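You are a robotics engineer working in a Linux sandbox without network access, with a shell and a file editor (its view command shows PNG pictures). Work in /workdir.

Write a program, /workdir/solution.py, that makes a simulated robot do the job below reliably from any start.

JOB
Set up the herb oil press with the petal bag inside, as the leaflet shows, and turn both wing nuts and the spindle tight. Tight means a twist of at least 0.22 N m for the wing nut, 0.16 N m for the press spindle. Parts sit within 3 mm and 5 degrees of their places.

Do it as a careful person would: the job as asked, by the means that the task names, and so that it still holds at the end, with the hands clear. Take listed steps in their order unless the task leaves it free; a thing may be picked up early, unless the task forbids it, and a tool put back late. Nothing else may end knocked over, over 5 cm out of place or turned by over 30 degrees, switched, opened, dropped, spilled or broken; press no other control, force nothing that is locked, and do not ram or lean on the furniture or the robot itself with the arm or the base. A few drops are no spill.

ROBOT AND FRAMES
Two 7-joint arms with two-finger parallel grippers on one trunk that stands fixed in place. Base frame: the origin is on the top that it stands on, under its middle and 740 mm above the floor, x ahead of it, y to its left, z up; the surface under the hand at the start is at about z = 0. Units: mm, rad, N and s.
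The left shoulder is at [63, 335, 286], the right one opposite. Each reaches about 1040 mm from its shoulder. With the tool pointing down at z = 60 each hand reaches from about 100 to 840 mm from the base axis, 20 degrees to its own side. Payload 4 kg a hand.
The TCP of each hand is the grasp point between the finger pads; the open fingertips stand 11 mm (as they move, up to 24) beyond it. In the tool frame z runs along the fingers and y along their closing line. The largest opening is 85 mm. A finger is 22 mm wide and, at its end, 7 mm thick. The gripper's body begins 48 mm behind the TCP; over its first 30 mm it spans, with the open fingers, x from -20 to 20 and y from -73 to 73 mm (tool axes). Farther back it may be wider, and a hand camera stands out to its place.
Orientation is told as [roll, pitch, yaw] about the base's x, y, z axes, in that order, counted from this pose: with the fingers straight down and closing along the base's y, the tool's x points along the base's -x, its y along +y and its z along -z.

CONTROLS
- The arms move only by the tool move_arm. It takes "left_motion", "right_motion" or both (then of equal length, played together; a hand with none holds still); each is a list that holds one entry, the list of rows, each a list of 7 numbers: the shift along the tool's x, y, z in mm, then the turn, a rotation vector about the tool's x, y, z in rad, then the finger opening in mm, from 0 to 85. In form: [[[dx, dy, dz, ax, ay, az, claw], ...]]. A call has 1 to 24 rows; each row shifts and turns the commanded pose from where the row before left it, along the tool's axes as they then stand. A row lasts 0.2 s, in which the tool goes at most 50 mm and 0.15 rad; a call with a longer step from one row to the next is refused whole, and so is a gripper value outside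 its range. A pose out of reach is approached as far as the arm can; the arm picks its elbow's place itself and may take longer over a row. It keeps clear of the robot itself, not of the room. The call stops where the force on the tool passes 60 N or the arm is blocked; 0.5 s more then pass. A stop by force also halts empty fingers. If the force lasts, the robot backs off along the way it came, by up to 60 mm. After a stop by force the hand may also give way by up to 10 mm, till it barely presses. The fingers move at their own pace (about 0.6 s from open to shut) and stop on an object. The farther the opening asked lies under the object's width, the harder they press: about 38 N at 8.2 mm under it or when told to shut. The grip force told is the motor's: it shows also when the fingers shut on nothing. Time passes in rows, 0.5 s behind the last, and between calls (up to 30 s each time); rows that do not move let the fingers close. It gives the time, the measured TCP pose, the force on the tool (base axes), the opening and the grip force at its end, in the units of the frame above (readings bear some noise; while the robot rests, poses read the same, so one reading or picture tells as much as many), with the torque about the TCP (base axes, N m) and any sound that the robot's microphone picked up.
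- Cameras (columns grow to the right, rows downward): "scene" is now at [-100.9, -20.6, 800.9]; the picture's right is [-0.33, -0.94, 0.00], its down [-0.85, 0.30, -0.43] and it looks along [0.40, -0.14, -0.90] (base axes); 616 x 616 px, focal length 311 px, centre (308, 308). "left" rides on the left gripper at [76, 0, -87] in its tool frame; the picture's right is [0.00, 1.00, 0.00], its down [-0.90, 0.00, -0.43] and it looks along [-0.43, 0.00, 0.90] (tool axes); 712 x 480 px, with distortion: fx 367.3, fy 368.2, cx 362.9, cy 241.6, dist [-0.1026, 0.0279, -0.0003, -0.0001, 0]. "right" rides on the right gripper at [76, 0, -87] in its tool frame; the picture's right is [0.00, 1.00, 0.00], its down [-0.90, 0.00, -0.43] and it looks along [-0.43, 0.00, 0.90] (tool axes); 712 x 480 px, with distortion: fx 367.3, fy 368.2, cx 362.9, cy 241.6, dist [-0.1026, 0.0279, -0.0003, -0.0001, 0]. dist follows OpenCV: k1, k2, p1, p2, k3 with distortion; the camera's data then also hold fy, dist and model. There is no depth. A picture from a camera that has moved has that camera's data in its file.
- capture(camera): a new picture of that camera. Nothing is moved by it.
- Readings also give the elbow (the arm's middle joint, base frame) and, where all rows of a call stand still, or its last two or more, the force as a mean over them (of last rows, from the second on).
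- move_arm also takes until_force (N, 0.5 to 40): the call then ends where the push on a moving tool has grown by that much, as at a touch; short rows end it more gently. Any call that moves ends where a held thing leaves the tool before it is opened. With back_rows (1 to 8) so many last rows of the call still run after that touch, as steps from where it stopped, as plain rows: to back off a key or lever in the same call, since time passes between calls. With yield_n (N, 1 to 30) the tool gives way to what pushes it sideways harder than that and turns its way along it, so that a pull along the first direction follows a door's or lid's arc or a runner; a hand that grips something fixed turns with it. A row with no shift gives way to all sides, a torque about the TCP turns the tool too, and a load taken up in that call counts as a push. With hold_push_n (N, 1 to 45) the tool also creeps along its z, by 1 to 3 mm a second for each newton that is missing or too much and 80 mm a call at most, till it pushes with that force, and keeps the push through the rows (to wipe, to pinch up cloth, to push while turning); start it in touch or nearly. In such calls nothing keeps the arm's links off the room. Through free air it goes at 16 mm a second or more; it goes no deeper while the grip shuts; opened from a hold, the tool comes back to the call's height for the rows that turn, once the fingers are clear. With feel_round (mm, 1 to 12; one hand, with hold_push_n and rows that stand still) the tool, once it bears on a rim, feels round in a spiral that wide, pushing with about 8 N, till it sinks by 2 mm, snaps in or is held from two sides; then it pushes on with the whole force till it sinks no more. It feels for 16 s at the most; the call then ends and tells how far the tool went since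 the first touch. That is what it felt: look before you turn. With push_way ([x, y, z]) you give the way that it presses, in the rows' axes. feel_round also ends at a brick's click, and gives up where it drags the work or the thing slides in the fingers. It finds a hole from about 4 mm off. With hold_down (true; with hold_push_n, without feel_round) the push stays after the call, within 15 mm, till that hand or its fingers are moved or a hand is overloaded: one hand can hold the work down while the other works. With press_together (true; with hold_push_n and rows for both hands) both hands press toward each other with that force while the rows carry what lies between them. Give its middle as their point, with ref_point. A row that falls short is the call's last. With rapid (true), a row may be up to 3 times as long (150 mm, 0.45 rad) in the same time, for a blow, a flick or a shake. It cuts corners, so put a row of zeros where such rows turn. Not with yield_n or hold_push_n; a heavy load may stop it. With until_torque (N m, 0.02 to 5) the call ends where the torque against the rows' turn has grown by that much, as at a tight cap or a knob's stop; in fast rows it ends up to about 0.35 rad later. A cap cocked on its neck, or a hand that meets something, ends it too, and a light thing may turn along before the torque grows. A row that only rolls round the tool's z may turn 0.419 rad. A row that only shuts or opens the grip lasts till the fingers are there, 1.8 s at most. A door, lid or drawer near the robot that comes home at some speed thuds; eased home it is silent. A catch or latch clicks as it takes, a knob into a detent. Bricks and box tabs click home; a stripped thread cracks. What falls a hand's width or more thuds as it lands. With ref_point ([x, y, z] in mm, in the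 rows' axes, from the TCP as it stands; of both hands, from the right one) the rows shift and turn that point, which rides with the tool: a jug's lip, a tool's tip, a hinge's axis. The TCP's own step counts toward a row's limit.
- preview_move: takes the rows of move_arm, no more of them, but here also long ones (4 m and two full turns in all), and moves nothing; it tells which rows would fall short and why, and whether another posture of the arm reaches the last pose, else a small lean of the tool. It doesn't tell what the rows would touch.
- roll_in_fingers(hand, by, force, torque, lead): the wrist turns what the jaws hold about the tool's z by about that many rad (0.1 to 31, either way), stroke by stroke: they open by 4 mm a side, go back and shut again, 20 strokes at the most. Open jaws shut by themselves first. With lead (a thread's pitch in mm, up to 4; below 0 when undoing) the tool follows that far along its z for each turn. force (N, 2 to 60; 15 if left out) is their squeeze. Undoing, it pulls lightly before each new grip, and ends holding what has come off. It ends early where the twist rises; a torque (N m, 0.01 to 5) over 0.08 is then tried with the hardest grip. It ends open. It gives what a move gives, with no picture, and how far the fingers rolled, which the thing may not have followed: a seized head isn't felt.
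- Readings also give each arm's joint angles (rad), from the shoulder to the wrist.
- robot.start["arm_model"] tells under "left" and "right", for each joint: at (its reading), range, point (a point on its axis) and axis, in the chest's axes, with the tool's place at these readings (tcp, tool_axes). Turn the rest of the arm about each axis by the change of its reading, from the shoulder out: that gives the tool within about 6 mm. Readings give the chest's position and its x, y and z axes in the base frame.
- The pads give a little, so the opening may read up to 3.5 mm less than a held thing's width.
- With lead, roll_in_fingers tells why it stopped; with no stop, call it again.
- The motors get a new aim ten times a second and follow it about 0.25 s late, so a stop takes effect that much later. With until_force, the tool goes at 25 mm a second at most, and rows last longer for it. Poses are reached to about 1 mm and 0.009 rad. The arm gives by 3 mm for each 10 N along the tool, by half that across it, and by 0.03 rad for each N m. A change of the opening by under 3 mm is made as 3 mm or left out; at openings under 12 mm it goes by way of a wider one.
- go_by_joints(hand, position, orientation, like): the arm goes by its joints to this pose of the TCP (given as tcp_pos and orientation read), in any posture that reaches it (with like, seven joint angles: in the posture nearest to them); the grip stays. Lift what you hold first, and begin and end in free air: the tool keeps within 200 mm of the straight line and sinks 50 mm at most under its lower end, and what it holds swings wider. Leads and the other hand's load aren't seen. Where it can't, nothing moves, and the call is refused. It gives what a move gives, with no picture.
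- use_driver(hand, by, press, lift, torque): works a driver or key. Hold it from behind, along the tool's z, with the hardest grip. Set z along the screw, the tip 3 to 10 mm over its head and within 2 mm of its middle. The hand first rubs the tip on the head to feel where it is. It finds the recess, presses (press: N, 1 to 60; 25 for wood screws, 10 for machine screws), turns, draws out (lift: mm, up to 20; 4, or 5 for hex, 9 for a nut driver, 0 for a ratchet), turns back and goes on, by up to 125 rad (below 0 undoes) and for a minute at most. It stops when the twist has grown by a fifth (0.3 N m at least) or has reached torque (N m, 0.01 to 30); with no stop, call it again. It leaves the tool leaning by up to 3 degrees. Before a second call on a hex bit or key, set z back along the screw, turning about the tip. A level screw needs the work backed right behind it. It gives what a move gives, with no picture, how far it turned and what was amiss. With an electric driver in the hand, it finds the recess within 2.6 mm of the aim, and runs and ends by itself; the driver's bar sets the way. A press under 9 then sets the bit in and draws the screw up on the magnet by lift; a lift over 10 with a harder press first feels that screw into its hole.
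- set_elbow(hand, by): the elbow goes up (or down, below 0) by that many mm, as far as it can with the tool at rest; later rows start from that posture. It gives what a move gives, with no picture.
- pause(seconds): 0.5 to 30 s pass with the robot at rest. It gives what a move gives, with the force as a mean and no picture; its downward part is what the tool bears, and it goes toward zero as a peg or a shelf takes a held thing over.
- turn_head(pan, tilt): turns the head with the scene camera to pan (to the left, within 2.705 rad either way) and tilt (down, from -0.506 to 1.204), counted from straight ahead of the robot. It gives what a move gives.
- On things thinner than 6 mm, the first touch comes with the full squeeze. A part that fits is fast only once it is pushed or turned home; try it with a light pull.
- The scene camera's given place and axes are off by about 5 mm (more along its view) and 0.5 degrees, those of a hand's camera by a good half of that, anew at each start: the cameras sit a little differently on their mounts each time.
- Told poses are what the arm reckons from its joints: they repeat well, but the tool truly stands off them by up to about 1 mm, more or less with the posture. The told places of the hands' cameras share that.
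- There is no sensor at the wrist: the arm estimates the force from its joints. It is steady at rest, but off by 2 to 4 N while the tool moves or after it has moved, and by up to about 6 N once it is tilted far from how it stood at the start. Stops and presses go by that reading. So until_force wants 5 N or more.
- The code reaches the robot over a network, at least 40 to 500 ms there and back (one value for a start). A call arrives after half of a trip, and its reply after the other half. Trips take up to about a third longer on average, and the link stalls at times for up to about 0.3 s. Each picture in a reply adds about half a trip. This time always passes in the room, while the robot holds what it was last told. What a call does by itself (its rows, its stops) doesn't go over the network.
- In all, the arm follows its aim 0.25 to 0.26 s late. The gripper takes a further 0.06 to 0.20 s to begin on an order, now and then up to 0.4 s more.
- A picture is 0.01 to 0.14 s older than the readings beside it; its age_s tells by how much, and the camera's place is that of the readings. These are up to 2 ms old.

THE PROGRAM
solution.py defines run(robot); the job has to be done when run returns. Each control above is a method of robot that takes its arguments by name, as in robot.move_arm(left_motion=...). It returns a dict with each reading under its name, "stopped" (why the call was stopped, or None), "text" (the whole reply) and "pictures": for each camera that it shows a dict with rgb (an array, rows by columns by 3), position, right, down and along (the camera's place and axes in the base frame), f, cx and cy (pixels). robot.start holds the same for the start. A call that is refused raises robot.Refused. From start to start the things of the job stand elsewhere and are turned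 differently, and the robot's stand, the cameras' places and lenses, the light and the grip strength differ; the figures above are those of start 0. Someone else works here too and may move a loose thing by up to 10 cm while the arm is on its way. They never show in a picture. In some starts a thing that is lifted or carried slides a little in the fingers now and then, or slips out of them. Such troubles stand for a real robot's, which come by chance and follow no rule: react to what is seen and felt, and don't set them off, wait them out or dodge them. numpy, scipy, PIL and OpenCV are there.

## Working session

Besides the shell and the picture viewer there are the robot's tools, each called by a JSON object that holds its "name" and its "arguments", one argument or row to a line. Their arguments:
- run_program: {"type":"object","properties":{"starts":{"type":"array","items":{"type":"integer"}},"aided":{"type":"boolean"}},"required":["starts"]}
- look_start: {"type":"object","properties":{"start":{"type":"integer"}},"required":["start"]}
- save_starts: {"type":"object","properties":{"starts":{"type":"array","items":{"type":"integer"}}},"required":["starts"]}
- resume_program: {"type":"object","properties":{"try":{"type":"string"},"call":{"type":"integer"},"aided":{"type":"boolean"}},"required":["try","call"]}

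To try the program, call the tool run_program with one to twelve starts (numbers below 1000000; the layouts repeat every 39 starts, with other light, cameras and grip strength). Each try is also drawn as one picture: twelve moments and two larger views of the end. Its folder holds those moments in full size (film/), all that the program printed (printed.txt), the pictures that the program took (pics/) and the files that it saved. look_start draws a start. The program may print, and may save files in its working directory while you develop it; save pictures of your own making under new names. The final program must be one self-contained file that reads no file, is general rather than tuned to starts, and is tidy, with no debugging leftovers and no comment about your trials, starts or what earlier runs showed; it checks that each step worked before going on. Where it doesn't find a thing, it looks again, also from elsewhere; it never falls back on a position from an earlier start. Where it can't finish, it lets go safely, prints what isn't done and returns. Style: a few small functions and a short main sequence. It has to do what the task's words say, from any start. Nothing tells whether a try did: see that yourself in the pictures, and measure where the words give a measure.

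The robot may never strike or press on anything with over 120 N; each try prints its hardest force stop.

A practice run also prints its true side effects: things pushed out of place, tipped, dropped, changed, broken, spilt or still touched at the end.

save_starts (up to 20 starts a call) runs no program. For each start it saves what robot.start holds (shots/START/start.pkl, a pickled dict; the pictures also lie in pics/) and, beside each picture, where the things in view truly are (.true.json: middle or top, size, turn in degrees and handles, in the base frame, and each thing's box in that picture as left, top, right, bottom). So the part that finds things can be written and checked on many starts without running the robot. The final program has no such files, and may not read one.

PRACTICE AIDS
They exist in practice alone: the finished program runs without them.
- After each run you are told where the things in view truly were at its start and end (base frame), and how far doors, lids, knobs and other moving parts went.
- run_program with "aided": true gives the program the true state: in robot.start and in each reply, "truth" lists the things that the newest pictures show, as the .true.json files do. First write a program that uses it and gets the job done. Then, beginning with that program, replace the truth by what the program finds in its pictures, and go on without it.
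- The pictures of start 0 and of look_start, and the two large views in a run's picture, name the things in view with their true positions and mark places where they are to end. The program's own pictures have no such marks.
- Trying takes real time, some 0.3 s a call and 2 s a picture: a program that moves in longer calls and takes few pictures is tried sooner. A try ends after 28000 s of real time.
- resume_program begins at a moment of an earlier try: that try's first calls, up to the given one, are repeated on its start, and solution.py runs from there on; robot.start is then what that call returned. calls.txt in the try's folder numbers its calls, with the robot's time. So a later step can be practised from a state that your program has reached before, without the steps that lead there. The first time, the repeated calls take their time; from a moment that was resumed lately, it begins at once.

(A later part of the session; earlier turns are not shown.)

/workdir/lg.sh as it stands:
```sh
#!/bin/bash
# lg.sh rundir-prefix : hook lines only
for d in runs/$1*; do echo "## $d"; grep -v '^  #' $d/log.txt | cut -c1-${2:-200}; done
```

```bash
cd /workdir && cat src/04_plan.py
```

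```text
# ---------------------------------------------------------------- the room, and ways through it

@dataclass
class Room:
    """What is known of the table: its things, its walls, which parts are in the press, and which grasps were tried."""
    things: list
    back: float
    right: float
    left: float
    arms: list = field(default_factory=list)
    fitted: list = field(default_factory=list)
    tried: Counter = field(default_factory=Counter)

    @property
    def base(self):
        return self.all("base")[0]

    def all(self, *kinds):
        return [thing for thing in self.things if thing.kind in kinds]

    def loose(self, *kinds):
        return [thing for thing in self.all(*kinds) if thing not in self.fitted]

    def obstacles(self, *without):
        return [thing for thing in self.things if thing.kind != "board" and thing not in without]

    def relocate(self, thing, frame):
        """Gives a thing another pose; the base takes the fitted parts along."""
        for part in self.fitted if thing is self.base else ():
            part.pose = frame @ inverse(thing.pose) @ part.pose
        thing.pose = frame

    def ground(self, points, margin=0.0):
        """The height of the table or board under points, with the boards grown by a margin."""
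        height = np.zeros(np.shape(points)[:-1])
        for board in self.all("board"):
            local = (points - board.pose[:3, 3]) @ board.pose[:3, :3]
            height[(np.abs(local[..., :2]) < board.corners.max(0)[:2] + margin).all(-1)] = BOARD_TOP
        return height

    def to_walls(self, points):
        x, y = points[..., 0], points[..., 1]
        return np.minimum(self.back - x, np.minimum(y - self.right, self.left - y))

    def gaps(self, arm, tools, spheres, without=None):
        """For each tool pose, the gap of the spheres and the forearm to the things, and to the ground."""
        elbow, wrist = arm.links(arm.joints(tools))
        forearm = np.stack([wrist + share * (elbow - wrist) for share in (0.15, 0.35, 0.6, 1)], -2)
        points = np.concatenate([moved(tools, spheres[:, :3]), forearm], -2)
        radii = np.r_[spheres[:, 3], 48, 48, 48, 72]
        things = self.obstacles(without) + [other.idle for other in self.arms if other is not arm]
        gap = (np.minimum(distance(things, points, 100.0), self.to_walls(points)) - radii).min(-1)
        return np.minimum(gap, 25), (points[..., 2] - radii - self.ground(points, 3)).min(-1)

    def way(self, arm, goal):
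        """Poses from the arm's tool to a goal: directly, or by the first detour upward that is clear."""
        spheres, carried = hand_spheres(arm.opening), arm.load and arm.load.thing
        if carried:
            spheres = np.r_[spheres, np.pad(moved(inverse(arm.load.grasp), carried.skin()), ((0, 0), (0, 1)))]
        ends, narrow_ways = np.array([arm.tool, goal]), []
        at_ends = np.min(self.gaps(arm, ends, spheres, carried), 0) - 1.5
        for start, end in arm.detours(ends):
            first = arm.joints(start)
            first[5] += 2 * np.pi * np.round((arm.present_joints()[5] - first[5]) / (2 * np.pi))
            up = [] if np.allclose(start, ends[0]) else [*line(ends[0], start), start]
            down = [] if np.allclose(end, goal) else [end, *line(end, goal)]
            tools = up + arm.swing(first, arm.joints(end)) + down
            fine = np.array([step for a, b in zip([arm.tool] + tools, tools) for step in line(a, b, 9, 0.05)])
            from_ends = np.linalg.norm(fine[:, None, :3, 3] - ends[:, :3, 3], axis=-1)
            gaps = np.minimum(*self.gaps(arm, fine, spheres, carried))
            narrow = gaps[gaps < np.minimum(20, (at_ends + 0.15 * from_ends).min(1))]
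            if not narrow.size:
                return tools
            if narrow.min() >= min(0, 2 * at_ends[0]):
                narrow_ways.append((np.exp(-narrow / 4).sum() + len(tools) / 50, tools))
        if not narrow_ways:
            raise Trouble(f"the {arm.name} arm has no clear way")
        return min(narrow_ways, key=lambda way: way[0])[1]

    def travel(self, arm, goal):
        """Follows the way to a goal.  The elbow wanders as the hand turns, so near a wall it is often set right."""
        tools = self.way(arm, goal)
        while tools:
            slack = self.to_walls(arm.links(arm.joints(np.array(tools)))[0]).min() - 125
            arm.raise_elbow(np.clip(slack / 2, 35, 70))
            count = int(max(slack / 12, 6))
            count += 2 * (len(tools) <= count + 2)
            arm.follow(tools[:count])
            tools = tools[count:]

    def clear_above(self, arm):
        """A pose well above the things that an arm can go to from where it is."""
        above = raised(arm.tool, max(1, 330 - arm.tool[2, 3]))
        return above if arm.reaches(above) or not arm.reaches(arm.tool) else arm.home

    def go(self, arm, goal):
        """Takes an arm to a pose, once the other one is home.  A free arm that is twisted is first set straight."""
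        for other in self.arms:
            if not other.load and abs(other.read("joint angles")[2]) > 0.9:
                self.travel(other, self.clear_above(other))
                other.take_posture(other.home)
            if other is not arm and apart(other.tool, other.home) > 30:
                self.travel(other, other.home)
        self.travel(arm, goal)


APPROACH, HOVER = 45, 30


def nearest_arm(room, point):
    return min(room.arms, key=lambda arm: np.linalg.norm(point - arm.shoulder))


def crowding(gap):
    """The cost of a narrow gap."""
    return np.where(gap < 1.5, np.inf, 8 * np.clip(1 - gap / 10, 0, 1) ** 2)


BULK = np.array([sphere for sphere in hand_spheres(40) if sphere[3] > 15])


def effort(room, arm, tools, joints, without):
    """The cost of turning the arm from these joints to tool poses; infinite out of reach or without room."""
    reached = arm.joints(tools)
    costs = np.abs(reached - joints) @ (1, 0.3, 0.3, 0.3, 0.3, 0.4) + 3 * lean(tools) ** 2
    costs += np.maximum(-arm.side * tools[:, 1, 3] - 60, 0) / 40
    outward = arm.side * (arm.links(reached)[0] - arm.shoulder)[:, 1]
    costs += np.maximum(outward - max(room.to_walls(arm.shoulder) - 200, 0), 0) / 20
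    costs[~arm.reaches(tools) | ~arm.reaches(backed(tools, APPROACH)) | (tools[:, 2, 2] > -0.3)] = np.inf
    near = np.isfinite(costs)
    if near.any():
        gaps = room.gaps(arm, np.array([tools[near], backed(tools[near], APPROACH)]), BULK, without)
        costs[near] += crowding(np.min(gaps, (0, 1)) / 2) / 2
    return costs


def backed(tools, by):
    return tools @ pose(-by * Z)


def viewpoint(room, arm, thing, earlier):
    """A tool pose whose camera sees a thing from near by, and from another side than the earlier views."""
    tilts = [np.zeros(3), *np.pad(polygon(0.35, 6), ((0, 0), (0, 1)))]
    tools = np.array([pose(thing.middle, tilt) @ pose(turn=yaw * Z) @ DOWN @ pose(-(CAMERA + far * SIGHT))
                      for tilt, yaw, far in product(tilts, np.arange(16) * np.pi / 8, (150, 190, 240, 300))])
    eyes = moved(tools, [CAMERA])[:, 0]
    costs = 0.6 * effort(room, arm, tools, arm.present_joints(), None)
    costs += np.abs(np.linalg.norm(eyes - thing.middle, axis=1) - 110 - 1.8 * thing.radius) / 50
    for view in earlier:
        angles = np.arccos(np.clip(unit(eyes - thing.middle) @ unit(view.eye - thing.middle), -1, 1))
        costs += 8 * np.clip(1 - angles / 0.8, 0, 1)
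    order = [i for i in np.argsort(costs)[:200] if np.isfinite(costs[i])]
    gaps = np.minimum(*room.gaps(arm, tools[order], hand_spheres(WIDE_OPEN))) if order else []
    points = moved(thing.pose, thing.skin()[::5])
    rated = [(costs[i] + 6 * np.any([other.hides(points, eyes[i]) for other in room.obstacles(thing)], 0).mean(), i)
             for i in [i for i, gap in zip(order, gaps) if gap > 20][:40]]
    if not rated:
        raise Trouble(f"the {arm.name} hand cannot get a look at the {thing.kind}")
    return tools[min(rated)[1]]


# ---------------------------------------------------------------- grasps

@dataclass
class Hold:
    """Where the pads may take a part: how wide it is there, and between which heights on the axis of `frame`."""
    width: float
    low: float
    high: float
    steepest: float           # the largest angle of the tool to the axis with which the part is fitted; below 0: none
    bearings: tuple = ()      # the closing line's angles about the axis; any angle if there are none
    skew: float = 0.0         # how far the closing line may stray from them
    squeeze: float = 10.0     # how far under the width the fingers are told to go
    aside: float = 0.0        # how far from the axis the pads meet, along the closing line
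    frame: np.ndarray = field(default_factory=pose)


ALONG, ACROSS = (0, np.pi), (np.pi / 2, -np.pi / 2)


def endwise(length, radius, squeeze=10):
    """Holds of a lying part by its two ends; they only serve to shift it."""
    return [Hold(length, -radius, radius, -1, ACROSS, squeeze=squeeze, frame=pose(length / 2 * Z, turn * X))
            for turn in ACROSS]


HOLDS = {
    "dish": [Hold(4.5, 9, 26, 0.3, aside=42.8)],
    "cylinder": [Hold(58, 30, 64, 0.55)],
    "bag": [Hold(45, 21, 33, 0.3, squeeze=5), *endwise(35, 15, 5)],
    "piston": [Hold(20, 24, 46, 0.55)],
    "sleeve": [Hold(18, 15, 50, 0.55), *endwise(50, 7)],
    "crossbar": [*(Hold(30, 1, 14, 0.3, ACROSS, frame=pose(along * X)) for along in (0, -30, 30)),
                 *(Hold(32, 1, 14, -1, ACROSS, squeeze=12, frame=pose(7 * Z, cant * X) @ pose(-7 * Z))
                   for cant in (-0.25, 0.25)),
                 *(replace(hold, low=4) for hold in endwise(14, 15))],
    "nut": [Hold(18, 2, 12, 0.55, ACROSS), Hold(41.5, 11.5, 19.5, -1, ALONG, skew=0.4), *endwise(18, 4)],
    "spindle": [Hold(45, 64, 82, 0), Hold(12, 30, 54, -1),
                *(replace(hold, low=11, frame=raised(hold.frame, 64)) for hold in endwise(19, 21))],
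}
REVERSIBLE = ("cylinder", "bag", "sleeve", "crossbar")


@dataclass
class Load:
    """A planned or present grasp.  The thing is picked up at `origin`; `grasp` is the tool's pose in its frame."""
    arm: Arm
    thing: Thing
    hold: Hold
    origin: np.ndarray
    grasp: np.ndarray
    opening: float


def turned_over(thing):
    return thing.pose @ pose(thing.corners[:, 2].max() * Z, np.pi * X)


def level_bearing(frame):
    """The angle about a leaning frame's z axis of the direction across it that is level."""
    return np.arctan2(frame[2, 0], -frame[2, 1]) if lean(frame) > 0.1 else 0.0


def bearings_for(frame, hold):
    """The closing line's angles about a hold's axis, and by how much each strays from the hold's own."""
    level = level_bearing(frame)
    if not hold.bearings:
        lying = np.add.outer(ALONG, (0, -0.3, 0.3)).ravel()
        return [(level + angle, 0) for angle in (lying if lean(frame) > 0.9 else np.arange(16) * np.pi / 8)]
    to_level = np.clip(np.arctan(np.tan(level - hold.bearings[0])), -hold.skew, hold.skew) * (lean(frame) > 0.9)
    return [(angle + stray, stray) for angle in hold.bearings for stray in {to_level / 3, to_level}]


def hovering(room, thing, frame):
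    """By how much a resting thing seems to be above the ground; its height in the pictures is off by about that."""
    skin = moved(frame, thing.skin())
    return np.clip((skin[:, 2] - room.ground(skin, -1)).min(), -2.5, 2.5)


def grasps(room, thing, origin, hold, steepest):
    """Tool poses at a hold, none deeper than the ground allows, with costs that grow as the pads cover less."""
    frame, tip, length = origin @ hold.frame, fingertip(hold.width), hold.high - hold.low
    pitches = [pitch for pitch in np.radians(np.arange(-180, 180, 7.5)) if abs(pitch) < steepest]
    local = np.array([pose((0, hold.aside, height), pitch * Y) @ DOWN @ pose((depth - tip) * Z) for pitch in pitches
                      for height in np.arange(hold.low - 8 * abs(np.sin(pitch)) - 1, hold.high + 3, 3)
                      for depth in (0, 5, 10)[:1 + 2 * int(abs(pitch) > 0.2)]])
    bearings, strays = np.transpose(bearings_for(frame, hold))
    tools = frame @ np.array([pose(turn=(bearing - np.pi / 2) * Z) for bearing in bearings])[:, None] @ local
    tips = moved(tools, grid((-11, 11), np.outer((-1, 1), hold.width / 2 + np.array([0, 7])).ravel(), [tip]))
    sunk = np.maximum(room.ground(tips, 3) + hovering(room, thing, origin) + 0.3 - tips[..., 2], 0).max(-1)
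    tools[..., :3, 3] -= tools[..., :3, 2] * (sunk / np.maximum(-tools[..., 2, 2], 0.2))[..., None]
    contacts = moved(inverse(tools) @ frame, np.linspace(hold.low, hold.high, 12)[:, None] * Z) - tip * Z

    def covered(inset):
        """The length of the hold that each pad covers; at an askew hold one side lies deeper than the other."""
        depths = np.maximum(hold.width / 2 * np.abs(np.sin(strays)) + inset * (hold.skew > 0), 0)
        offsets = depths[:, None, None, None] * local[:, None, 0, :3]
        return [length * ((np.abs(side[..., 0]) < 10.5) & (np.abs(side[..., 2] + 17) < 16.5)).mean(-1)
                for side in (contacts + offsets, contacts - offsets)]

    costs = (4 * (1 - np.minimum(np.mean(covered(1), 0), 28) / min(length, 28)) + np.abs(contacts[..., 0].mean(-1)) / 20
             + np.maximum(-contacts[..., 2].max(-1) - 3, 0) / 5 + 0.3 * (sunk > 0) + 3 * np.abs(tools[..., 2, 1]))
    if hold.skew:      # wing tips creep out of pads that meet them askew, or only just
        costs += 14 * np.maximum(np.abs(strays)[:, None] - 0.1, 0) + 10 * (np.min(covered(-1), 0) < 3.5)
    good = (np.min(covered(-1.5), 0) > 2.5) & (np.max(covered(-1.5), 0) >= 6)
    return tools[good], costs[good]


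def attitude_for(thing, frame, purpose):
    """How a thing from a frame is put down: on its foot, unless it does not stand and is only shifted."""
    if purpose != "shift" or frame[2, 2] > 0.6:
        return np.eye(3)
    tilt = {"spindle": 1.25, "crossbar": 0.9}.get(thing.kind, np.pi / 2)      # so tilted, the crossbar tips over flat
    tilt = max(tilt, np.arccos(max(frame[2, 2], -1)) - 1.05)
    bearing = level_bearing(frame) if frame[2, 2] > -0.9 else ACROSS[0]      # a nut on its wings is held across its hub
    return (pose(turn=-tilt * X) @ pose(turn=-bearing * Z))[:3, :3]


def reachable_grasps(room, arm, thing, hold, origin, purpose):
    """Grasps that serve a purpose ("fit", "stand" or "shift") as (cost, load), the best first."""
    steepest = {"fit": hold.steepest + 0.01, "stand": 1.2 * hold.frame[2, 2], "shift": np.pi}[purpose]
    if steepest < 0.005:
        return []
    tools, costs = grasps(room, thing, origin, hold, steepest)
    up = origin[:3, :3] @ attitude_for(thing, origin, purpose)[2]
    steep = np.arccos(np.clip(-tools[:, :3, 2] @ up, -1, 1))
    costs = (costs + effort(room, arm, tools, arm.present_joints(), thing)
             + steep + 2 * steep ** 2 + 3 * np.abs(tools[:, :3, 1] @ up))
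    costs += np.abs(hold.frame[0, 3]) / 20 + 2 * (1 - hold.frame[2, 2]) + 2 * room.tried[arm, hold.width, purpose]
    costs += 8 * hold.skew * (purpose == "shift")
    usable = np.isfinite(costs) & arm.reaches(raised(tools, APPROACH))
    order = [i for i in np.argsort(costs) if usable[i]][:1200]
    return [(costs[i], Load(arm, thing, hold, origin, inverse(origin) @ tools[i], 0)) for i in order]


def clearance_costs(room, loads, gap):
    """The cost of bringing the fingers, opened by a gap more than is needed, to grasps of one kind."""
    arm, thing, spheres = loads[0].arm, loads[0].thing, hand_spheres(min(WIDE_OPEN, loads[0].hold.width + gap))
    tools = np.array([load.origin @ load.grasp for load in loads])
    sweep = np.array([backed(tools, by) for by in (0, 8, 18, 30, APPROACH)])
    clear, above = room.gaps(arm, sweep, spheres, thing)
    own = (thing.distance(moved(sweep, spheres[:, :3]), 50.0) - spheres[:, 3]).min((0, 2))
    grounded = above.min(0) < hovering(room, thing, loads[0].origin) - 0.3
    costs = crowding(clear.min(0)) + crowding(2.5 * own) + crowding(above[-1])
    return costs + np.where(grounded, np.inf, (16 - gap) / 8)


def pick_options(room, thing, purpose):
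    """The clear grasps of a thing as (cost, load), the best first."""
    either_end = thing.kind in REVERSIBLE and lean(thing.pose) > 0.6 and purpose != "shift"
    frames = [thing.pose, turned_over(thing)] if either_end else spins(thing.pose, 1 + (thing.pose[2, 2] < -0.9))
    options = []
    for arm, hold, frame in product(room.arms, HOLDS[thing.kind], frames):
        waiting, clear = reachable_grasps(room, arm, thing, hold, frame, purpose), []
        for first in range(0, len(waiting), 100):
            batch = waiting[first:first + 100]
            if len(clear) > 60 or batch[0][0] > 5 + min([cost for cost, _ in options + clear], default=np.inf):
                break
            extras = np.array([clearance_costs(room, [load for _, load in batch], gap) for gap in (16, 8)])
            clear += [(cost + extra.min(), replace(load, opening=min(WIDE_OPEN, hold.width + (16, 8)[extra.argmin()])))
                      for (cost, load), extra in zip(batch, extras.T) if np.isfinite(extra.min())]
        options += clear
    return sorted(options, key=lambda option: option[0])


def best_place(room, load, places, costs, rise):
    """Of poses for a held thing, the one that the arm lowers it to best from `rise` above, as (cost, pose)."""
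    arm, tools = load.arm, places @ load.grasp
    costs = costs + effort(room, arm, tools, arm.joints(load.origin @ load.grasp), load.thing)
    if load.thing.kind == "spindle" and load.hold.steepest == 0:      # the wrist has to roll on to start the thread
        costs = costs + 4 * np.maximum(arm.joints(tools)[:, 5] - 0.8, 0)
    free = np.isfinite(costs) & arm.reaches(raised(tools, rise))
    order = [i for i in np.argsort(costs) if free[i]][:30]
    if not order:
        return np.inf, None
    down = np.array([raised(tools[order], by) for by in np.linspace(0, rise, 5)])
    away = np.array([backed(tools[order], by) for by in (0, 15, APPROACH)])
    clear, above = np.min([np.min(room.gaps(arm, sweep, hand_spheres(load.hold.width + gap), load.thing), 1)
                           for sweep, gap in ((down, 0), (away, 10))], 0)
    total = costs[order] + crowding(clear) + np.where(above > -2, 0, np.inf)
    return total.min(), places[order[total.argmin()]]


def best_plan(room, thing, purpose, places, costs, rise):
    """The cheapest way to take a thing to one of some poses, as (cost, load, pose); of like grasps, two are tried."""
    best, tried = (np.inf, None, None), Counter()
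    for cost, load in pick_options(room, thing, purpose):
        side, _, down, height = load.grasp[2]
        sort = load.arm.name, load.hold.width, round(down, 2), round(side, 1), round(height / 2)
        tried[sort] += 1
        if cost > best[0] or len(tried) > 60:
            break
        if tried[sort] <= 2:
            more, place = best_place(room, load, places, costs, rise)
            best = min(best, (cost + more, load, place), key=lambda plan: plan[0])
    return best


PUSH = 55


def ways_out(room, thing):
    """The level directions in which a part can be pushed without meeting anything, each with a cost."""
    skin, ways = moved(thing.pose, thing.skin()), np.pad(polygon(1, 16), ((0, 0), (0, 1)))
    paths = skin + np.linspace(0, PUSH, 8)[:, None, None, None] * ways[:, None]
    gaps = np.minimum(distance(room.obstacles(thing), paths, 50.0), room.to_walls(paths) / 2).min(-1)
    free = (gaps.min(0) > np.minimum(gaps[0] - 1, 3)) & (room.ground(paths) < paths[..., 2] + 4).all((0, 2))
    return zip(ways[free], (50 - gaps[-1, free]) / 4)


def plan_push(room, thing):
    """How shut fingers push a part toward open ground, as (cost, arm, tool behind the part, direction)."""
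    skin, spheres, best = moved(thing.pose, thing.skin()), hand_spheres(0), (np.inf, None, None, None)
    for (way, cost), arm in product(ways_out(room, thing), room.arms):
        behind = thing.middle + way * (((skin - thing.middle) @ way).min() - 17)
        tools = np.array([frame @ pose(turn=tilt * Y) @ DOWN @ pose(-fingertip(0) * Z) for tilt in (0, -0.35, 0.35)
                          for frame in spins(pose((*behind[:2], 0), np.arctan2(way[1], way[0]) * Z), 8)])
        tools[:, 2, 3] += max(skin[:, 2].min(), room.ground(behind[None], 15)[0]) + 4 + 11 * np.sin(lean(tools))
        down = np.array([raised(tools, by) for by in (0, 10, 25, APPROACH)])
        along = np.array([pose(by * way) @ tools for by in np.linspace(0, PUSH, 5)])
        own = (thing.distance(moved(down, spheres[:, :3]), 50.0) - spheres[:, 3]).min((0, 2))
        clear, above = np.min(room.gaps(arm, np.concatenate([down, along]), spheres, thing), 1)
        costs = cost + crowding(clear) + crowding(2 * own) + crowding(4 * above)
        costs += effort(room, arm, tools, arm.present_joints(), thing)
        costs[~arm.reaches(along[-1])] = np.inf
        best = min(best, (costs.min(), arm, tools[costs.argmin()], way), key=lambda plan: plan[0])
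    return best


def spins(frame, count=24):
    return np.array([frame @ pose(turn=angle * Z) for angle in np.arange(count) * 2 * np.pi / count])


def handiness(room, thing, places):
    """The cost of taking a thing from these poses with the tool halfway between its axis and the vertical."""
    down = -unit(places[:, :3, 2] + Z)
    tools, costs = np.tile(pose(), (len(places), 1, 1)), []
    for arm, way in product(room.arms, (1, -1)):
        side = way * unit(np.cross(down, places[:, :3, 2] + 1e-3 * X))
        tools[:, :3] = np.stack([np.cross(side, down), side, down, moved(places, [thing.centre])[:, 0] - 10 * down], -1)
        costs.append(effort(room, arm, tools, arm.joints(arm.home), thing))
    return np.min(costs, 0)


def free_places(room, thing, attitude):
    """Poses of a thing in an attitude, at any heading, on level ground with room about it; and their costs."""
    spots = grid(np.arange(150, room.back - 150, 30), np.arange(room.right + 160, room.left - 160, 30), [0])
    spots[:, 2] = room.ground(spots, thing.radius + 8)
    space = distance(room.obstacles(thing), spots + 8 * Z, 150.0) - thing.radius
    costs = (np.linalg.norm(spots - thing.middle, axis=1) + np.linalg.norm(spots - room.base.middle, axis=1)) / 400
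    costs += np.clip(3.5 - room.to_walls(spots) / 70, 0, 2)
    costs += 3 * np.clip(1 - space / 70, 0, 1) + handiness(room, thing, np.array([pose(spot) for spot in spots]))
    costs[(space < 20) | (spots[:, 2] != room.ground(spots, -thing.radius - 8))] = np.inf
    resting, chosen = pose(turn=attitude) @ pose(-thing.centre), []
    for i in np.argsort(costs):
        if len(chosen) < 10 and all(np.linalg.norm(spots[i] - spots[j]) > 50 for j in chosen):
            chosen.append(i)
    lowest = moved(resting, thing.corners)[:, 2].min()
    places = np.vstack([spins(pose(spots[i] - lowest * Z)) @ resting for i in chosen])
    return places, np.repeat(costs[chosen], 24) + handiness(room, thing, places)
```

```bash
cd /workdir && cat src/05_job.py
```

```text
# ---------------------------------------------------------------- finding things

def views_round(room, arm, centre, height, aside, rolls):
    """Pictures from above a place, with the hand rolled to several sides of it."""
    heading, views = np.arctan2(*(centre - arm.shoulder)[1::-1]) + np.pi, []
    arm.opening = WIDE_OPEN
    for roll in rolls:
        tool = pose((*centre[:2], height), (heading + roll) * Z) @ DOWN @ pose(aside * X)
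        if arm.reaches(tool) and np.min(room.gaps(arm, tool, hand_spheres(WIDE_OPEN))) > 15:
            room.go(arm, tool)
            views.append(arm.look())
    return views


def overview(room, centre):
    return views_round(room, nearest_arm(room, centre), centre, 313, 60, (-2.1, 0, 2.1))


def head_view(robot, pan=0.0):
    robot.turn_head(pan=pan, tilt=1.1)
    return View(robot.capture(camera="scene")["pictures"]["scene"])


def get_ready(robot, arms):
    """Finds the table, the base and the boards, and how the hands' cameras truly sit; then the parts."""
    for arm in arms:
        arm.unfold()
    for pan in (0.0, 0.3, -0.3):
        room = read_scene(head_view(robot, pan))
        room.arms, first_guess, views = arms, room.base.pose, []
        room.things += [Thing("column", pose((*place[:2], 0))) for place in (0 * Z, *(arm.shoulder for arm in arms))]
        for arm, board in zip(arms, sorted(room.all("board"), key=lambda board: -board.middle[1])):
            views += overview(room, board.middle + 50 * X)
            if not calibrate(views_round(room, arm, room.base.middle, 200, 0, (2.25, 0.75, -0.75, -2.25)), room.base):
                break
        else:
            for thing in room.all("board", "leaflet"):
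                thing.pose = pose((room.base.pose - first_guess)[:3, 3]) @ thing.pose
            find_fixtures(views, room)
            find_walls(views, room)
            identify(room, views)
            return room
    raise Trouble("the press base was not found")


def find_base(room):
    """Makes sure of the base's place, and looks for it with the head if it is not there."""
    for span in (12, 30):
        arm = nearest_arm(room, room.base.middle)
        views = views_round(room, arm, room.base.middle, 260, 0, (-1.2, 1.2))
        base = refit(room.base, views, room, span)
        if support(base, views, room.obstacles(room.base)) > 0.55:
            return room.relocate(room.base, base.pose)
        room.go(arm, arm.home)
        seen = read_scene(head_view(arm.robot)).base.pose
        room.relocate(room.base, max(spins(seen, 2), key=lambda frame: frame[:3, 0] @ room.base.pose[:3, 0]))
    raise Trouble("the press base is not to be found any more")


def look_again(room, kind, hints):
    """Looks for parts that are not where they were: about the hints and the boards, then all over the table."""
    inside = np.array([(220, room.right + 200, 0), (room.back - 220, room.left - 200, 0)])
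    rounds = [[*hints, *(board.middle + 50 * X for board in room.all("board"))],
              [room.base.middle], grid(inside[:, 0], np.linspace(*inside[:, 1], 4), [0])]
    views = []
    for centres in rounds:
        for centre in sorted(np.clip(centres, *inside), key=lambda centre: -centre[1]):
            views += overview(room, centre)
        find_fixtures(views, room)
        for thing in room.loose(*PARTS):
            near = nearest_views(views, thing.middle, room)
            if not (near and convincing(refit(thing, near, room, 3), near, room, 1, thing)):
                room.things.remove(thing)
        identify(room, views)
        if room.loose(kind):
            return
    raise Trouble(f"no {kind} is to be seen")


def close_views(room, arm, thing):
    """Pictures of a thing from two sides."""
    views, arm.opening = [], WIDE_OPEN
    for _ in range(2):
        room.go(arm, viewpoint(room, arm, thing, views))
        views.append(arm.look())
    return views


def inspect(room, arm, thing):
    """Looks at a thing from near by and fits it closely."""
    views = close_views(room, arm, thing)
    frame = fit_closely(thing, views, room) if thing.kind in PARTS else refit(thing, views, room, 6, UPRIGHT).pose
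    if not convincing(thing.at(frame), views, room, 0.85, thing):
        raise Trouble(f"the {thing.kind} is not where it was")
    thing.pose = frame
    return views


# ---------------------------------------------------------------- picking up and putting down

def holding(arm):
    return arm.load is not None and arm.read("opening") > arm.opening + 1.5


def leaning_in_holder(room, spindle, views):
    """The spindle's pose in the holder.  With its knob off the middle it leans, and a straight grip would jam it."""
    holder = refit(room.all("holder")[0], views, room, 3, UPRIGHT)
    off = (spindle.middle - holder.middle) * (1, 1, 0)
    if np.linalg.norm(off) < 2.2:
        return spindle.pose
    lever = spindle.prisms[-1].corners[:, 2].mean() - HOLDER_TOP / 2
    return pose(holder.middle, np.cross(Z, off) / lever) @ pose(-holder.middle - off) @ spindle.pose


def pick(room, load, views):
    arm, thing = load.arm, load.thing
    thing.pose, arm.opening = load.origin, load.opening
    room.go(arm, backed(thing.pose @ load.grasp, APPROACH))
    last = arm.look()
    if not convincing(refit(thing, [last], room, 3, UPRIGHT), [last], room, 0.7, thing):
        raise Trouble(f"the {thing.kind} has been moved")
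    freedom = FREE if lean(thing.pose) > 1e-3 else UPRIGHT
    thing.pose = refine(thing, thing.pose, [*views, last], room.obstacles(thing), freedom)
    if thing.kind == "spindle" and apart(thing.pose, room.all("holder")[0].pose) < 9:
        thing.pose = leaning_in_holder(room, thing, [*views, last])
    goal = ideal = thing.pose @ load.grasp
    if np.min(room.gaps(arm, ideal, BULK, thing)) < 0:
        goal = pose(ideal[:3, 3], arm.tool[:3, :3])
    if load.hold.skew:      # a lying nut's lower wing is only caught by a fingertip that slides on the ground
        goal = raised(goal, -1)
    arm.move(line(arm.tool, backed(goal, 25), 5) + line(backed(goal, 25), goal, 5), until_force=8)
    if apart(arm.tool, goal) > 4:
        raise Trouble(f"something is in the way of the {thing.kind}")
    arm.settle(goal)
    width = arm.grip(load.hold.width - load.hold.squeeze)
    tolerance = 3 + load.hold.width / 25 + 4 * (load.hold.steepest < 0)
    if abs(width - load.hold.width) > tolerance or width < arm.opening + 1.5:
        raise Trouble(f"the fingers did not get the {thing.kind}")
    off = inverse(ideal) @ arm.tool      # the pads bring the thing into line, all but along and about their faces
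    grasp = load.grasp @ pose(off[:3, 3] * (1, 0, 1), rotation(off) * Y)
    arm.load = replace(load, origin=thing.pose, grasp=grasp, opening=width)
    arm.straight(raised(arm.tool, APPROACH), 12)


def spindle_cant(spindle, tool, view, others):
    """The turn by which the spindle's short knob sits askew between the pads, as far as its shank shows it."""
    pivot = pose(moved(spindle.pose, spindle.prisms[-1].corners).mean(0), tool[:3, :3])
    turns = np.array([pivot @ pose(turn=cant * X) @ inverse(pivot) for cant in np.linspace(-0.24, 0.24, 25)])
    shank, knob = (Thing("spindle", spindle.pose, prisms) for prisms in (spindle.prisms[:1], spindle.prisms[1:]))
    found, length = edge_support(shank, turns @ spindle.pose, IN_PLACE, [view], [knob, *others], 0.7)
    shares = (found / np.maximum(length, 30))[:, 0]
    return turns[shares.argmax()] if shares.max() > max(0.55, shares[11:14].max() + 0.25) else pose()


def check_grasp(room, arm, view):
    """Sees whether the held thing has slid or tilted between the pads, and corrects the grasp."""
    load, tool = arm.load, arm.tool
    if not holding(arm):
        raise Trouble(f"the {load.thing.kind} has slipped out of the fingers")
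    thing, others, pads = load.thing, room.obstacles(load.thing), tool @ pose((fingertip(load.opening) - 10) * Z)
    thing.pose = tool @ inverse(load.grasp)
    slides = grid(np.arange(-12, 13, 1.5), [0], np.arange(-6, 25, 1.5)) @ tool[:3, :3].T
    across = tool[:3, 1]      # an offset this way is the camera's own error: it is fitted, but not believed
    freedom = np.array([(*across, 0, 0, 0), (*tool[:3, 0], 0, 0, 0), (*tool[:3, 2], 0, 0, 0), (0, 0, 0, *across)])
    fits = [best_fit(thing, [(0, thing.pose)], [view], others, freedom[:1])]
    for tilts, twists in (([0], freedom[:3]), (np.linspace(-1.1, 1.1, 23), freedom)):
        turns = np.array([pads @ pose(turn=tilt * Y) @ inverse(pads) @ fits[0].pose for tilt in tilts])
        guesses = [(0, fits[0].pose), *best_frames(thing, turns, slides, [view], others, 1, 4)]
        fits.append(best_fit(thing, guesses, [view], others, twists))
    kept, slid, tilted = fits
    has_tilted = (np.linalg.norm(rotation(inverse(thing.pose) @ tilted.pose)) > 0.17
                  and all(clearly_better(tilted, fit, view, others) for fit in (kept, slid)))
    fit = tilted if has_tilted else slid if clearly_better(slid, kept, view, others) else kept
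    cant = spindle_cant(fit, tool, view, others) if thing.kind == "spindle" else pose()
    thing.pose = pose((thing.middle - fit.middle) @ across * across) @ cant @ fit.pose
    load.grasp = inverse(thing.pose) @ tool
    if has_tilted:
        raise Trouble(f"the {thing.kind} has tilted in the fingers")


def probes(tool):
    """Offsets at which a mouth is sought.  They reach farther along the pads' faces, most of all in a slanted grasp."""
    lattice = grid(np.arange(-4, 5), np.arange(-2, 3)) @ [(1.7, 0), (0.85, 1.5)]
    nearest = np.argsort(np.linalg.norm(lattice / (3 if lean(tool) > 0.2 else 1.4, 1), axis=1))
    across = unit(tool[:3, 1] * (1, 1, 0))
    return lattice[[nearest[0], *nearest[:15]]] @ [np.cross(across, Z), across]


def sink(arm, goal, step):
    """Goes straight down to a goal till the held thing bears on something; tells how far above the goal that is."""
    above = raised(goal, arm.tool[2, 3] - goal[2, 3] + 1)
    arm.move([above] * (apart(above, arm.tool) > 1.3) + line(above, goal, step), until_force=6)
    if not holding(arm):
        raise Trouble(f"the {arm.load.thing.kind} has slipped out of the fingers")
    return arm.tool[2, 3] - goal[2, 3]


def lower(room, arm, place, mouth):
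    """Lowers the held thing till it rests; if it catches at the mouth above its place, tries round about."""
    load = arm.load
    near_enough, beyond = (max(2.5, mouth / 3), 4) if mouth else (5, 15)
    for probe in probes(place @ load.grasp) if mouth else [0 * Z] * 3:
        goal = pose(probe) @ place @ load.grasp
        arm.straight(raised(goal, max(arm.tool[2, 3] - goal[2, 3], mouth + 4)), 15)
        if sink(arm, raised(goal, mouth + 4), 5) < 2.5:
            arm.settle(raised(goal, mouth + 4), inverse(load.grasp)[:3, 3])
            if near_enough < sink(arm, raised(goal, -beyond), 3 + 2 * (mouth > 50)) - beyond < mouth - 4:
                arm.feel_down()
            if arm.tool[2, 3] - goal[2, 3] < near_enough:
                return
        arm.straight(raised(arm.tool, max(goal[2, 3] + mouth - arm.tool[2, 3], 0) + 8), 10)
        check_grasp(room, arm, arm.look())
    raise Trouble(f"the {load.thing.kind} does not go in")


def release(arm):
    load = arm.load
    load.thing.pose, arm.load = arm.tool @ inverse(load.grasp), None
    arm.grip(load.hold.width + 10)


def withdraw(arm):
    arm.straight(backed(arm.tool, APPROACH), 15)


def set_down(room, arm, place):
    mouth = HOLDER_TOP * (apart(place, room.all("holder")[0].pose) < 8)
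    room.go(arm, raised(place @ arm.load.grasp, mouth + HOVER))
    check_grasp(room, arm, arm.look())
    lower(room, arm, place, mouth)
    release(arm)
    withdraw(arm)


def resting_places(room, thing, frame, purpose):
    """Where a thing that lay at a frame may be put down: the poses, their costs, and the height to come from."""
    if (purpose, thing.kind) == ("stand", "spindle"):
        return spins(room.all("holder")[0].pose), 0, HOLDER_TOP + HOVER
    return *free_places(room, thing, attitude_for(thing, frame, purpose)), HOVER


def put_aside(room, arm, failures):
    """Puts the held thing down on free ground: on its foot if that can be done and has not failed."""
    load = arm.load
    load.thing.pose = arm.tool @ inverse(load.grasp)
    arm.straight(raised(arm.tool, max(1, POST_TOP + 25 - moved(load.thing.pose, load.thing.corners)[:, 2].min())), 15)
    for frame, purpose in ((load.origin, "stand"), (load.origin, "shift"), (load.thing.pose, "shift"))[failures:]:
        cost, place = best_place(room, load, *resting_places(room, load.thing, frame, purpose))
        if np.isfinite(cost):
            return set_down(room, arm, place)


def let_go(room, arm):
    """Frees a hand after a trouble: what it still holds is put aside, or else let go where it comes to rest."""
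    for failures in range(3):
        if holding(arm):
            with suppress(*SETBACKS):
                put_aside(room, arm, failures)
    if holding(arm):
        arm.move(line(arm.tool, raised(arm.tool, 25 - arm.tool[2, 3]), 5), until_force=6)
    if arm.load:
        release(arm)
    arm.grip(max(arm.opening, arm.read("opening") + 8))
    arm.move(line(arm.tool, backed(arm.tool, APPROACH * (arm.tool[2, 3] < 200)), 15))


# ---------------------------------------------------------------- the steps of the leaflet

@dataclass
class Step:
    """A part and the heights of its foot: at the end, where it is lowered to, and where it meets what takes it."""
    name: str
    kind: str
    seat: float
    rest: float
    mouth: float
    x: float = 0.0
    pitch: float = 0.0


STEPS = [
    Step("the drip dish into the base's ring", "dish", 12, 12, 16.5),
    Step("the cylinder into the dish", "cylinder", 16, 16, 22),
    Step("the petal bag into the cylinder", "bag", 22, 68, 80),
    Step("the piston onto the bag", "piston", 58, 58, 80),
    *(Step("a sleeve onto a post", "sleeve", SHOULDER_TOP, SHOULDER_TOP, POST_TOP, x) for x in (POST_X, -POST_X)),
    Step("the crossbar onto the sleeves", "crossbar", 111, 111, POST_TOP),
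    *(Step("a wing nut onto a post, tight", "nut", 124.5, 131.5, POST_TOP, x, 1.25) for x in (POST_X, -POST_X)),
    Step("the spindle into the crossbar, tight", "spindle", 104.5, 120.5, 125, 0, 4),
]


def place_for(room, step, height):
    place = room.base.pose @ pose((step.x, 0, height))
    if step.kind == "piston":
        place[:2, 3] = room.all("cylinder")[0].middle[:2]
    return place


def in_press(room, thing, step, highest):
    """Whether a part stands straight on a step's axis, between its seat and a height; the bag has more play."""
    local, play = inverse(place_for(room, step, 0)) @ thing.pose, 3 if step.kind == "bag" else 1
    x, y, z = moved(local, [thing.centre])[0] - thing.centre
    return np.hypot(x, y) < 2 + play and step.seat - 3 < z < highest + 3 and local[2, 2] > np.cos(0.08 * play)


@dataclass
class Move:
    """A part's next move: into the press ("fit"), onto its foot ("stand"), or as it lies to elsewhere ("shift")."""
    purpose: str
    cost: float
    load: Load
    place: np.ndarray


DETOURS = {"fit": 0, "stand": 6, "shift": 18}      # about what the moves cost that have to follow


def plan_move(room, thing, step, purpose):
    if thing.round:
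        thing.pose = thing.pose @ pose(turn=level_bearing(thing.pose) * Z)
    if purpose == "fit":
        places = spins(place_for(room, step, step.rest), 2 if thing.kind == "crossbar" else 24)
        targets = places, 0, step.mouth - step.rest + HOVER
    else:
        targets = resting_places(room, thing, thing.pose, purpose)
    cost, load, place = best_plan(room, thing, purpose, *targets)
    shifts = sum(count for (*_, tried), count in room.tried.items() if tried == purpose == "shift")
    return Move(purpose, cost + DETOURS[purpose] + 2 * shifts, load, place)


def next_move(room, things, step):
    """The best move for one of these things; if none can be grasped, one that takes a neighbour out of the way."""
    best = Move("", np.inf, None, None)
    for purpose, thing in product(DETOURS, things):
        if best.cost > DETOURS[purpose] + 7:
            best = min(best, plan_move(room, thing, step, purpose), key=lambda move: move.cost)
    for other in sorted(room.loose(*PARTS), key=lambda other: apart(other.pose, things[0].pose)):
        in_the_way = other not in things and np.linalg.norm(other.middle - things[0].middle) < other.radius + 80
        if in_the_way and not best.load:
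            best = plan_move(room, other, step, "shift")
    return best


def sight_base(room, view):
    """Corrects the base's place by a picture from just above it."""
    base = refit(room.base, [view], room, 6, UPRIGHT)
    if not convincing(base, [view], room, 0.85, room.base):
        raise Trouble("the press base has been moved")
    room.relocate(room.base, base.pose)


def confirm(room, arm, thing, step, height):
    """Draws the hand back and sees whether a part stands in the press at a height; if not, finds out how it stands."""
    withdraw(arm)
    place, others = place_for(room, step, height), room.obstacles(thing)
    thing.pose = place @ pose(turn=rotation(inverse(place) @ thing.pose)[2] * Z)
    view = arm.look()
    sight_base(room, view)
    place = place_for(room, step, height)
    frames, shifts = spins(place, 36 if step.pitch else 2), grid((-1, 0, 1), (-1, 0, 1), [0])
    fit = best_fit(thing, best_frames(thing, frames, shifts, [view], others, 1, 2), [view], others, FLAT)
    if convincing(fit, [view], room, 0.85, thing) and in_press(room, fit, step, height):
        thing.pose = fit.pose
    else:
        inspect(room, arm, thing)


def start_thread(arm, axis, pitch):
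    """Gives a gripped wing nut or spindle a first stroke about its axis, with a light push."""
    grasp, angles = inverse(axis) @ arm.tool, np.linspace(0, 1.3, 11)
    arm.move([axis @ pose(-(1 + pitch * angle / (2 * np.pi)) * Z, -angle * Z) @ grasp for angle in angles],
             until_torque=STROKE_TWIST)


def put_in(room, arm, step, place):
    """Lowers the held part into the press; the spindle's thread is started before it is let go."""
    load, mouth, spin = arm.load, step.mouth - step.rest, inverse(place_for(room, step, step.rest)) @ place
    room.go(arm, raised(place @ load.grasp, mouth + HOVER))
    view = arm.look()
    check_grasp(room, arm, view)
    sight_base(room, view)
    lower(room, arm, place_for(room, step, step.rest) @ spin, mouth)
    if step.kind == "spindle":
        start_thread(arm, arm.tool @ inverse(load.grasp), step.pitch)
    release(arm)
    confirm(room, arm, load.thing, step, step.rest if step.pitch else step.seat)


def come_down(room, thing, at, headings, opening):
    """Brings the nearer hand straight down to a part in the press, at the heading that suits its wrist."""
    tools = np.array([pose(at, heading * Z) @ DOWN for heading in headings])
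    arms = [arm for arm in room.arms if arm.reaches(tools).any()]
    if not arms:
        raise Trouble(f"the {thing.kind} is out of reach")
    arm = min(arms, key=lambda arm: apart(arm.tool, tools[0]))
    tool, arm.opening = tools[np.abs(arm.joints(tools)[:, 5] + 0.7).argmin()], opening
    room.go(arm, backed(tool, 35))
    arm.move(line(arm.tool, tool, 5), until_force=8)
    if apart(arm.tool, tool) > 4:
        raise Trouble(f"something is in the way of the {thing.kind}")
    return arm, tool


def centre_bag(room, bag, step):
    """If the bag has landed off the middle, draws it there with the shut fingertips on its top."""
    for _ in range(3):
        top = place_for(room, step, step.seat + bag.corners[:, 2].max())[:3, 3]
        off = (top - bag.middle) * (1, 1, 0)
        if np.linalg.norm(off) < 1.8 or not in_press(room, bag, step, step.seat):
            return
        clear_of_posts = yaw_of(room.base.pose) + np.pi / 4 + np.arange(4) * np.pi / 2
        arm, _ = come_down(room, bag, top - off + (fingertip(0) - 1) * Z, clear_of_posts, 0)
        pressed = raised(arm.tool, -1.5)
        arm.follow([pressed, pressed, *line(pressed, pose(off + 1.2 * unit(off)) @ pressed, 1.5)])
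        confirm(room, arm, bag, step, step.seat)


def push_clear(room, thing):
    """Pushes a part that no grasp reaches out of its tight spot, and finds it again."""
    inspect(room, nearest_arm(room, thing.middle), thing)
    _, arm, tool, way = plan_push(room, thing)
    if not arm:
        raise Trouble(f"the {thing.kind} cannot be grasped")
    arm.opening = 0
    room.go(arm, raised(tool, APPROACH))
    if not arm.move(line(arm.tool, tool, 5), until_force=8):
        arm.move(line(arm.tool, pose(PUSH * way) @ tool, 4), until_force=8)
    arm.straight(raised(arm.tool, APPROACH), 15)
    room.things.remove(thing)
    look_again(room, thing.kind, [arm.tool[:3, 3]])


def bring(room, step):
    """Makes one move with a part that a step needs."""
    if not room.loose(step.kind):
        raise Trouble(f"no {step.kind} was seen")
    move = next_move(room, room.loose(step.kind), step)
    if not move.load:
        return push_clear(room, room.loose(step.kind)[0])
    arm, thing = move.load.arm, move.load.thing
    if (move.purpose, thing.kind) == ("stand", "spindle"):
        inspect(room, arm, room.all("holder")[0])
    views = inspect(room, arm, thing)
    move = next_move(room, [thing], step) if thing.kind == step.kind else plan_move(room, thing, step, "shift")
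    if not move.load or move.load.thing is not thing:
        return
    arm = move.load.arm
    room.tried[arm, move.load.hold.width, move.purpose] += 1
    pick(room, move.load, views)
    if move.purpose == "fit":
        put_in(room, arm, step, move.place)
    else:
        set_down(room, arm, move.place)


# ---------------------------------------------------------------- turning tight

STROKE = (-1.7, 1.6)            # the last joint's angles between which the fingers drive a wing nut
NUT_LOOSE, NUT_CLEAR = 21, 48   # openings: round the hub without pinching it, and clear of the wings
WING_LEVER = 0.043              # m: the twist on a wing nut for each newton with which it presses the fingers apart
STROKE_TWIST, NUT_TWIST, SPINDLE_TWIST = 0.33, 0.42, 0.25      # above what is asked: the torque is only estimated


def twist_rises(arm):
    """Goes on in small steps from where a stroke met resistance; tells whether the nut is tight.

    The twist is the mean of two estimates: the rise of the arm's torque, and how hard the wings part the fingers.
    """
    torques = []
    for _ in range(20):
        torques.append(arm.read("torque")[2])
        if (torques[-1] - min(torques) + WING_LEVER * arm.read("grasp_force")) / 2 > NUT_TWIST:
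            return True
        arm.roll(0.035)
    return False


def turn_nut(arm, hold, pitch):
    """Starts a wing nut in a firm grip, then drives it by its wings, half a turn at a time, till it is tight."""
    if abs(arm.grip(hold.width - hold.squeeze) - hold.width) > 3:
        raise Trouble("the fingers did not get the wing nut's hub")
    start_thread(arm, arm.tool @ DOWN, pitch)
    arm.grip(NUT_LOOSE)
    for _ in range(24):
        if arm.roll(max(0.05, STROKE[1] - arm.present_joints()[5]), until_torque=STROKE_TWIST) and twist_rises(arm):
            arm.opening = NUT_LOOSE + 13
            return arm.roll(-0.5)
        if arm.present_joints()[5] > STROKE[1] - 0.1:
            arm.opening = NUT_CLEAR
            arm.roll(STROKE[0] - STROKE[1], then=NUT_LOOSE)
    raise Trouble("the wing nut does not get tight")


def turn_spindle(arm, pitch):
    for _ in range(6):
        stopped = arm.call("roll_in_fingers", hand=arm.name, by=12.5, force=10, torque=SPINDLE_TWIST, lead=pitch)
        arm.opening = float(arm.read("opening"))
        if stopped and "torque" in stopped:
            return
        if stopped:
            break
    raise Trouble("the spindle does not get tight")


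def tighten(room, thing, step):
    """Takes a started wing nut or spindle between the fingers and turns it tight."""
    hold = HOLDS[thing.kind][0]
    tips = place_for(room, step, 0)[:3, 3] * (1, 1, 0) + (thing.pose[2, 3] + hold.low) * Z
    headings = yaw_of(thing.pose) - np.pi / 2 + np.array(hold.bearings or np.arange(12) * np.pi / 6)
    arm, tool = come_down(room, thing, tips + fingertip(hold.width) * Z, headings, hold.width + 12)
    arm.settle(tool)
    if thing.kind == "nut":
        turn_nut(arm, hold, step.pitch)
    else:
        turn_spindle(arm, step.pitch)
    confirm(room, arm, thing, step, step.seat)


# ---------------------------------------------------------------- the job

def advance(room, step):
    """Does the next thing that a step needs; tells whether the step is done."""
    highest = step.rest if step.pitch else step.seat
    thing = next((thing for thing in room.loose(step.kind) if in_press(room, thing, step, highest)), None)
    if thing is None:
        bring(room, step)
        return False
    if step.pitch:
        tighten(room, thing, step)
    elif step.kind == "bag":
        centre_bag(room, thing, step)
    if in_press(room, thing, step, step.seat):
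        room.fitted.append(thing)
    return thing in room.fitted


def found_in_press(room, thing, step):
    """Looks whether a part that was last known above a step's place stands there, at any height."""
    if np.linalg.norm((thing.middle - place_for(room, step, 0)[:3, 3])[:2]) > 15:
        return False
    views, others = close_views(room, nearest_arm(room, thing.middle), thing), room.obstacles(thing)
    frames = np.vstack([spins(place_for(room, step, height), 1 if thing.round else 36 if step.pitch else 2)
                        for height in np.arange(step.seat, step.mouth, 3)])
    guesses = best_frames(thing, frames, grid(*[(-1, 0, 1)] * 3), views, others, 1, 3)
    fit = best_fit(thing, guesses, views, others, UPRIGHT)
    found = convincing(fit, views, room, 1.15, thing)
    thing.pose = fit.pose if found else thing.pose
    return found


def recover(room, step):
    """Frees the hands, and finds out where the base and the step's parts are now."""
    hints = [arm.tool[:3, 3] for arm in room.arms if apart(arm.tool, arm.home) > 30]
    for arm in room.arms:
        let_go(room, arm)
    find_base(room)
    if not any(found_in_press(room, thing, step) for thing in room.loose(step.kind)):
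        look_again(room, step.kind, hints)


def carry_out(room, step):
    """Works at a step till it is done, and recovers from troubles on the way."""
    room.tried.clear()
    troubles, troubled = 0, False
    for _ in range(30):
        try:
            if troubled:
                recover(room, step)
            if advance(room, step):
                return
            troubled = False
        except SETBACKS:
            troubles, troubled = troubles + 1, True
            if troubles > 11:
                raise
    raise Trouble(f"the {step.kind} does not stay in its place")


def clear_hands(room):
    for arm in room.arms:
        with suppress(*SETBACKS):
            let_go(room, arm)
            room.go(arm, arm.home)


def run(robot):
    room, open_steps = None, list(STEPS)
    try:
        room = get_ready(robot, [Arm(robot, name) for name in ("left", "right")])
        while open_steps:
            carry_out(room, open_steps[0])
            open_steps.pop(0)
        print("The press is set up; both wing nuts and the spindle are tight.")
    except SETBACKS as trouble:
        print(f"Stopped because {trouble}. Not done: {'; '.join(step.name for step in open_steps)}.")
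    if room:
        clear_hands(room)
```

```bash
cd /workdir && . ./env.sh && cat env.sh && f 043_start3002 915 935
```

```text
export PYTHONPATH=$PYTHONPATH:/workdir/dev OMP_NUM_THREADS=1
c(){ grep "^  #" /workdir/runs/$1/log.txt | awk -v a=$2 -v b=$3 '{n=substr($1,2)+0} n>=a&&n<=b' | cut -c3-${4:-210}; }
f () 
{ 
    c $1 $2 $3 330 | sed 's/ F\[[^]]*\] Tz[-0-9.]*//; s/ g[0-9.]* q/ q/; s/\[[0-9.]*|[0-9]*\]//; s/{.position[^}]*}//' | grep -v capture | cut -c1-170
}
g () 
{ 
    ./lg.sh $1 170 | awk -v a=$2 -v b=$3 '{n=$2; gsub(/[#:]/,"",n); n+=0} n>=a&&n<=b' | grep -v "sight_base\|find_base" | sed 's/ < bring < advance.*//; s/ < recover.*//; s/\[[0-9]*s\]$//; s/  */ /g' | cut -c1-140
}
#915 t1674.4 r 5 {'until_force': 8} p[471.9,-352.4,38.8] o[-0.335,-0.479,2.897] op61.0/61.2 q[-0.5,1.0,-0.4,1.5,-0.1,1.2,-0.1]   
#916 t1675.2 r 1  p[472.0,-352.4,38.8] o[-0.334,-0.478,2.897] op61.0/61.2 q[-0.5,1.0,-0.4,1.5,-0.1,1.2,-0.1]   
#917 t1676.3 r 1  p[472.2,-352.6,38.9] o[-0.332,-0.487,2.895] op35.0/45.1 q[-0.5,1.0,-0.4,1.5,-0.1,1.2,-0.1]   
#918 t1677.7 r 4  p[471.5,-352.1,83.8] o[-0.332,-0.487,2.895] op35.0/45.1 q[-0.5,0.9,-0.4,1.5,-0.1,1.3,-0.1]   
#919 t1679.7 r set_elbow {'by': 73.91} p[471.6,-352.0,83.9] o[-0.332,-0.485,2.895] op/45.1 q[-0.4,0.9,-0.1,1.5,-0.2,1.3,0.0]   
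#920 t1681.4 r 6  p[471.7,-352.6,172.3] o[-0.005,-0.002,2.808] op35.0/45.1 q[-0.1,0.4,-0.0,1.8,0.0,0.9,-0.3]   
#921 t1683.2 r 6  p[436.4,-332.3,173.4] o[0.001,0.004,-2.669] op35.0/45.1 q[-0.2,0.3,-0.2,1.9,0.1,0.9,0.4]   
#922 t1684.9 r 6  p[400.1,-316.6,173.2] o[-0.002,-0.005,-1.866] op35.0/45.1 q[-0.3,0.3,-0.4,2.0,0.2,0.9,1.1]   
#923 t1685.8 r set_elbow {'by': 41.68} p[399.8,-316.6,173.4] o[0.0,-0.005,-1.866] op/45.1 q[-0.3,0.3,-0.4,2.0,0.2,0.9,1.1]   
#924 t1687.5 r 6  p[368.4,-304.3,172.3] o[-0.005,0.004,-1.196] op35.0/45.1 q[-0.4,0.2,-0.6,2.1,0.2,0.8,1.7]   
#925 t1688.4 r set_elbow {'by': 49.93} p[368.0,-304.2,171.5] o[0.002,0.0,-1.187] op/45.1 q[-0.4,0.2,-0.6,2.1,0.2,0.8,1.7]   
#926 t1690.3 r 7  p[369.6,-305.8,151.0] o[-0.005,0.92,-1.204] op35.0/45.1 q[-0.9,0.8,-0.7,1.8,-0.2,1.2,2.3]   
#928 t1691.3 r 1  p[368.2,-304.4,150.9] o[0.001,0.904,-1.189] op35.0/45.1 q[-0.9,0.8,-0.7,1.8,-0.2,1.2,2.3]   
#929 t1693.9 r 6 {'until_force': 6} p[369.8,-307.7,134.1] o[0.011,0.892,-1.19] op35.0/45.1 q[-0.9,0.8,-0.6,1.8,-0.2,1.2,2.4] stopped in row 6 (right hand): the arm was bl
#930 t1694.7 r 1  p[369.8,-307.1,142.2] o[0.012,0.89,-1.188] op35.0/45.1 q[-0.9,0.8,-0.6,1.8,-0.2,1.2,2.4]  {'hardest press of base,trunk or arm so far': '72 N','stops so
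#932 t1695.7 r 1  p[368.6,-305.2,142.7] o[-0.005,0.913,-1.202] op35.0/45.1 q[-0.9,0.8,-0.6,1.8,-0.3,1.2,2.4]  {'hardest press of base,trunk or arm so far': '72 N','stops 
#933 t1697.0 r 4 {'until_force': 6} p[368.0,-304.7,123.3] o[-0.005,0.913,-1.194] op35.0/45.1 q[-0.9,0.9,-0.6,1.8,-0.2,1.2,2.4]  {'hardest press of base,trunk or arm so fa
#934 t1697.8 r 1  p[369.1,-304.6,124.4] o[0.01,0.907,-1.192] op35.0/45.1 q[-0.9,0.9,-0.6,1.8,-0.2,1.2,2.4]  {'hardest press of base,trunk or arm so far': '72 N','stops so
#935 t1698.5 r 1  p[367.7,-304.8,123.2] o[0.008,0.91,-1.192] op35.0/45.1 q[-0.9,0.9,-0.6,1.9,-0.2,1.2,2.4]  {'hardest press of base,trunk or arm so far': '72 N','stops so
```

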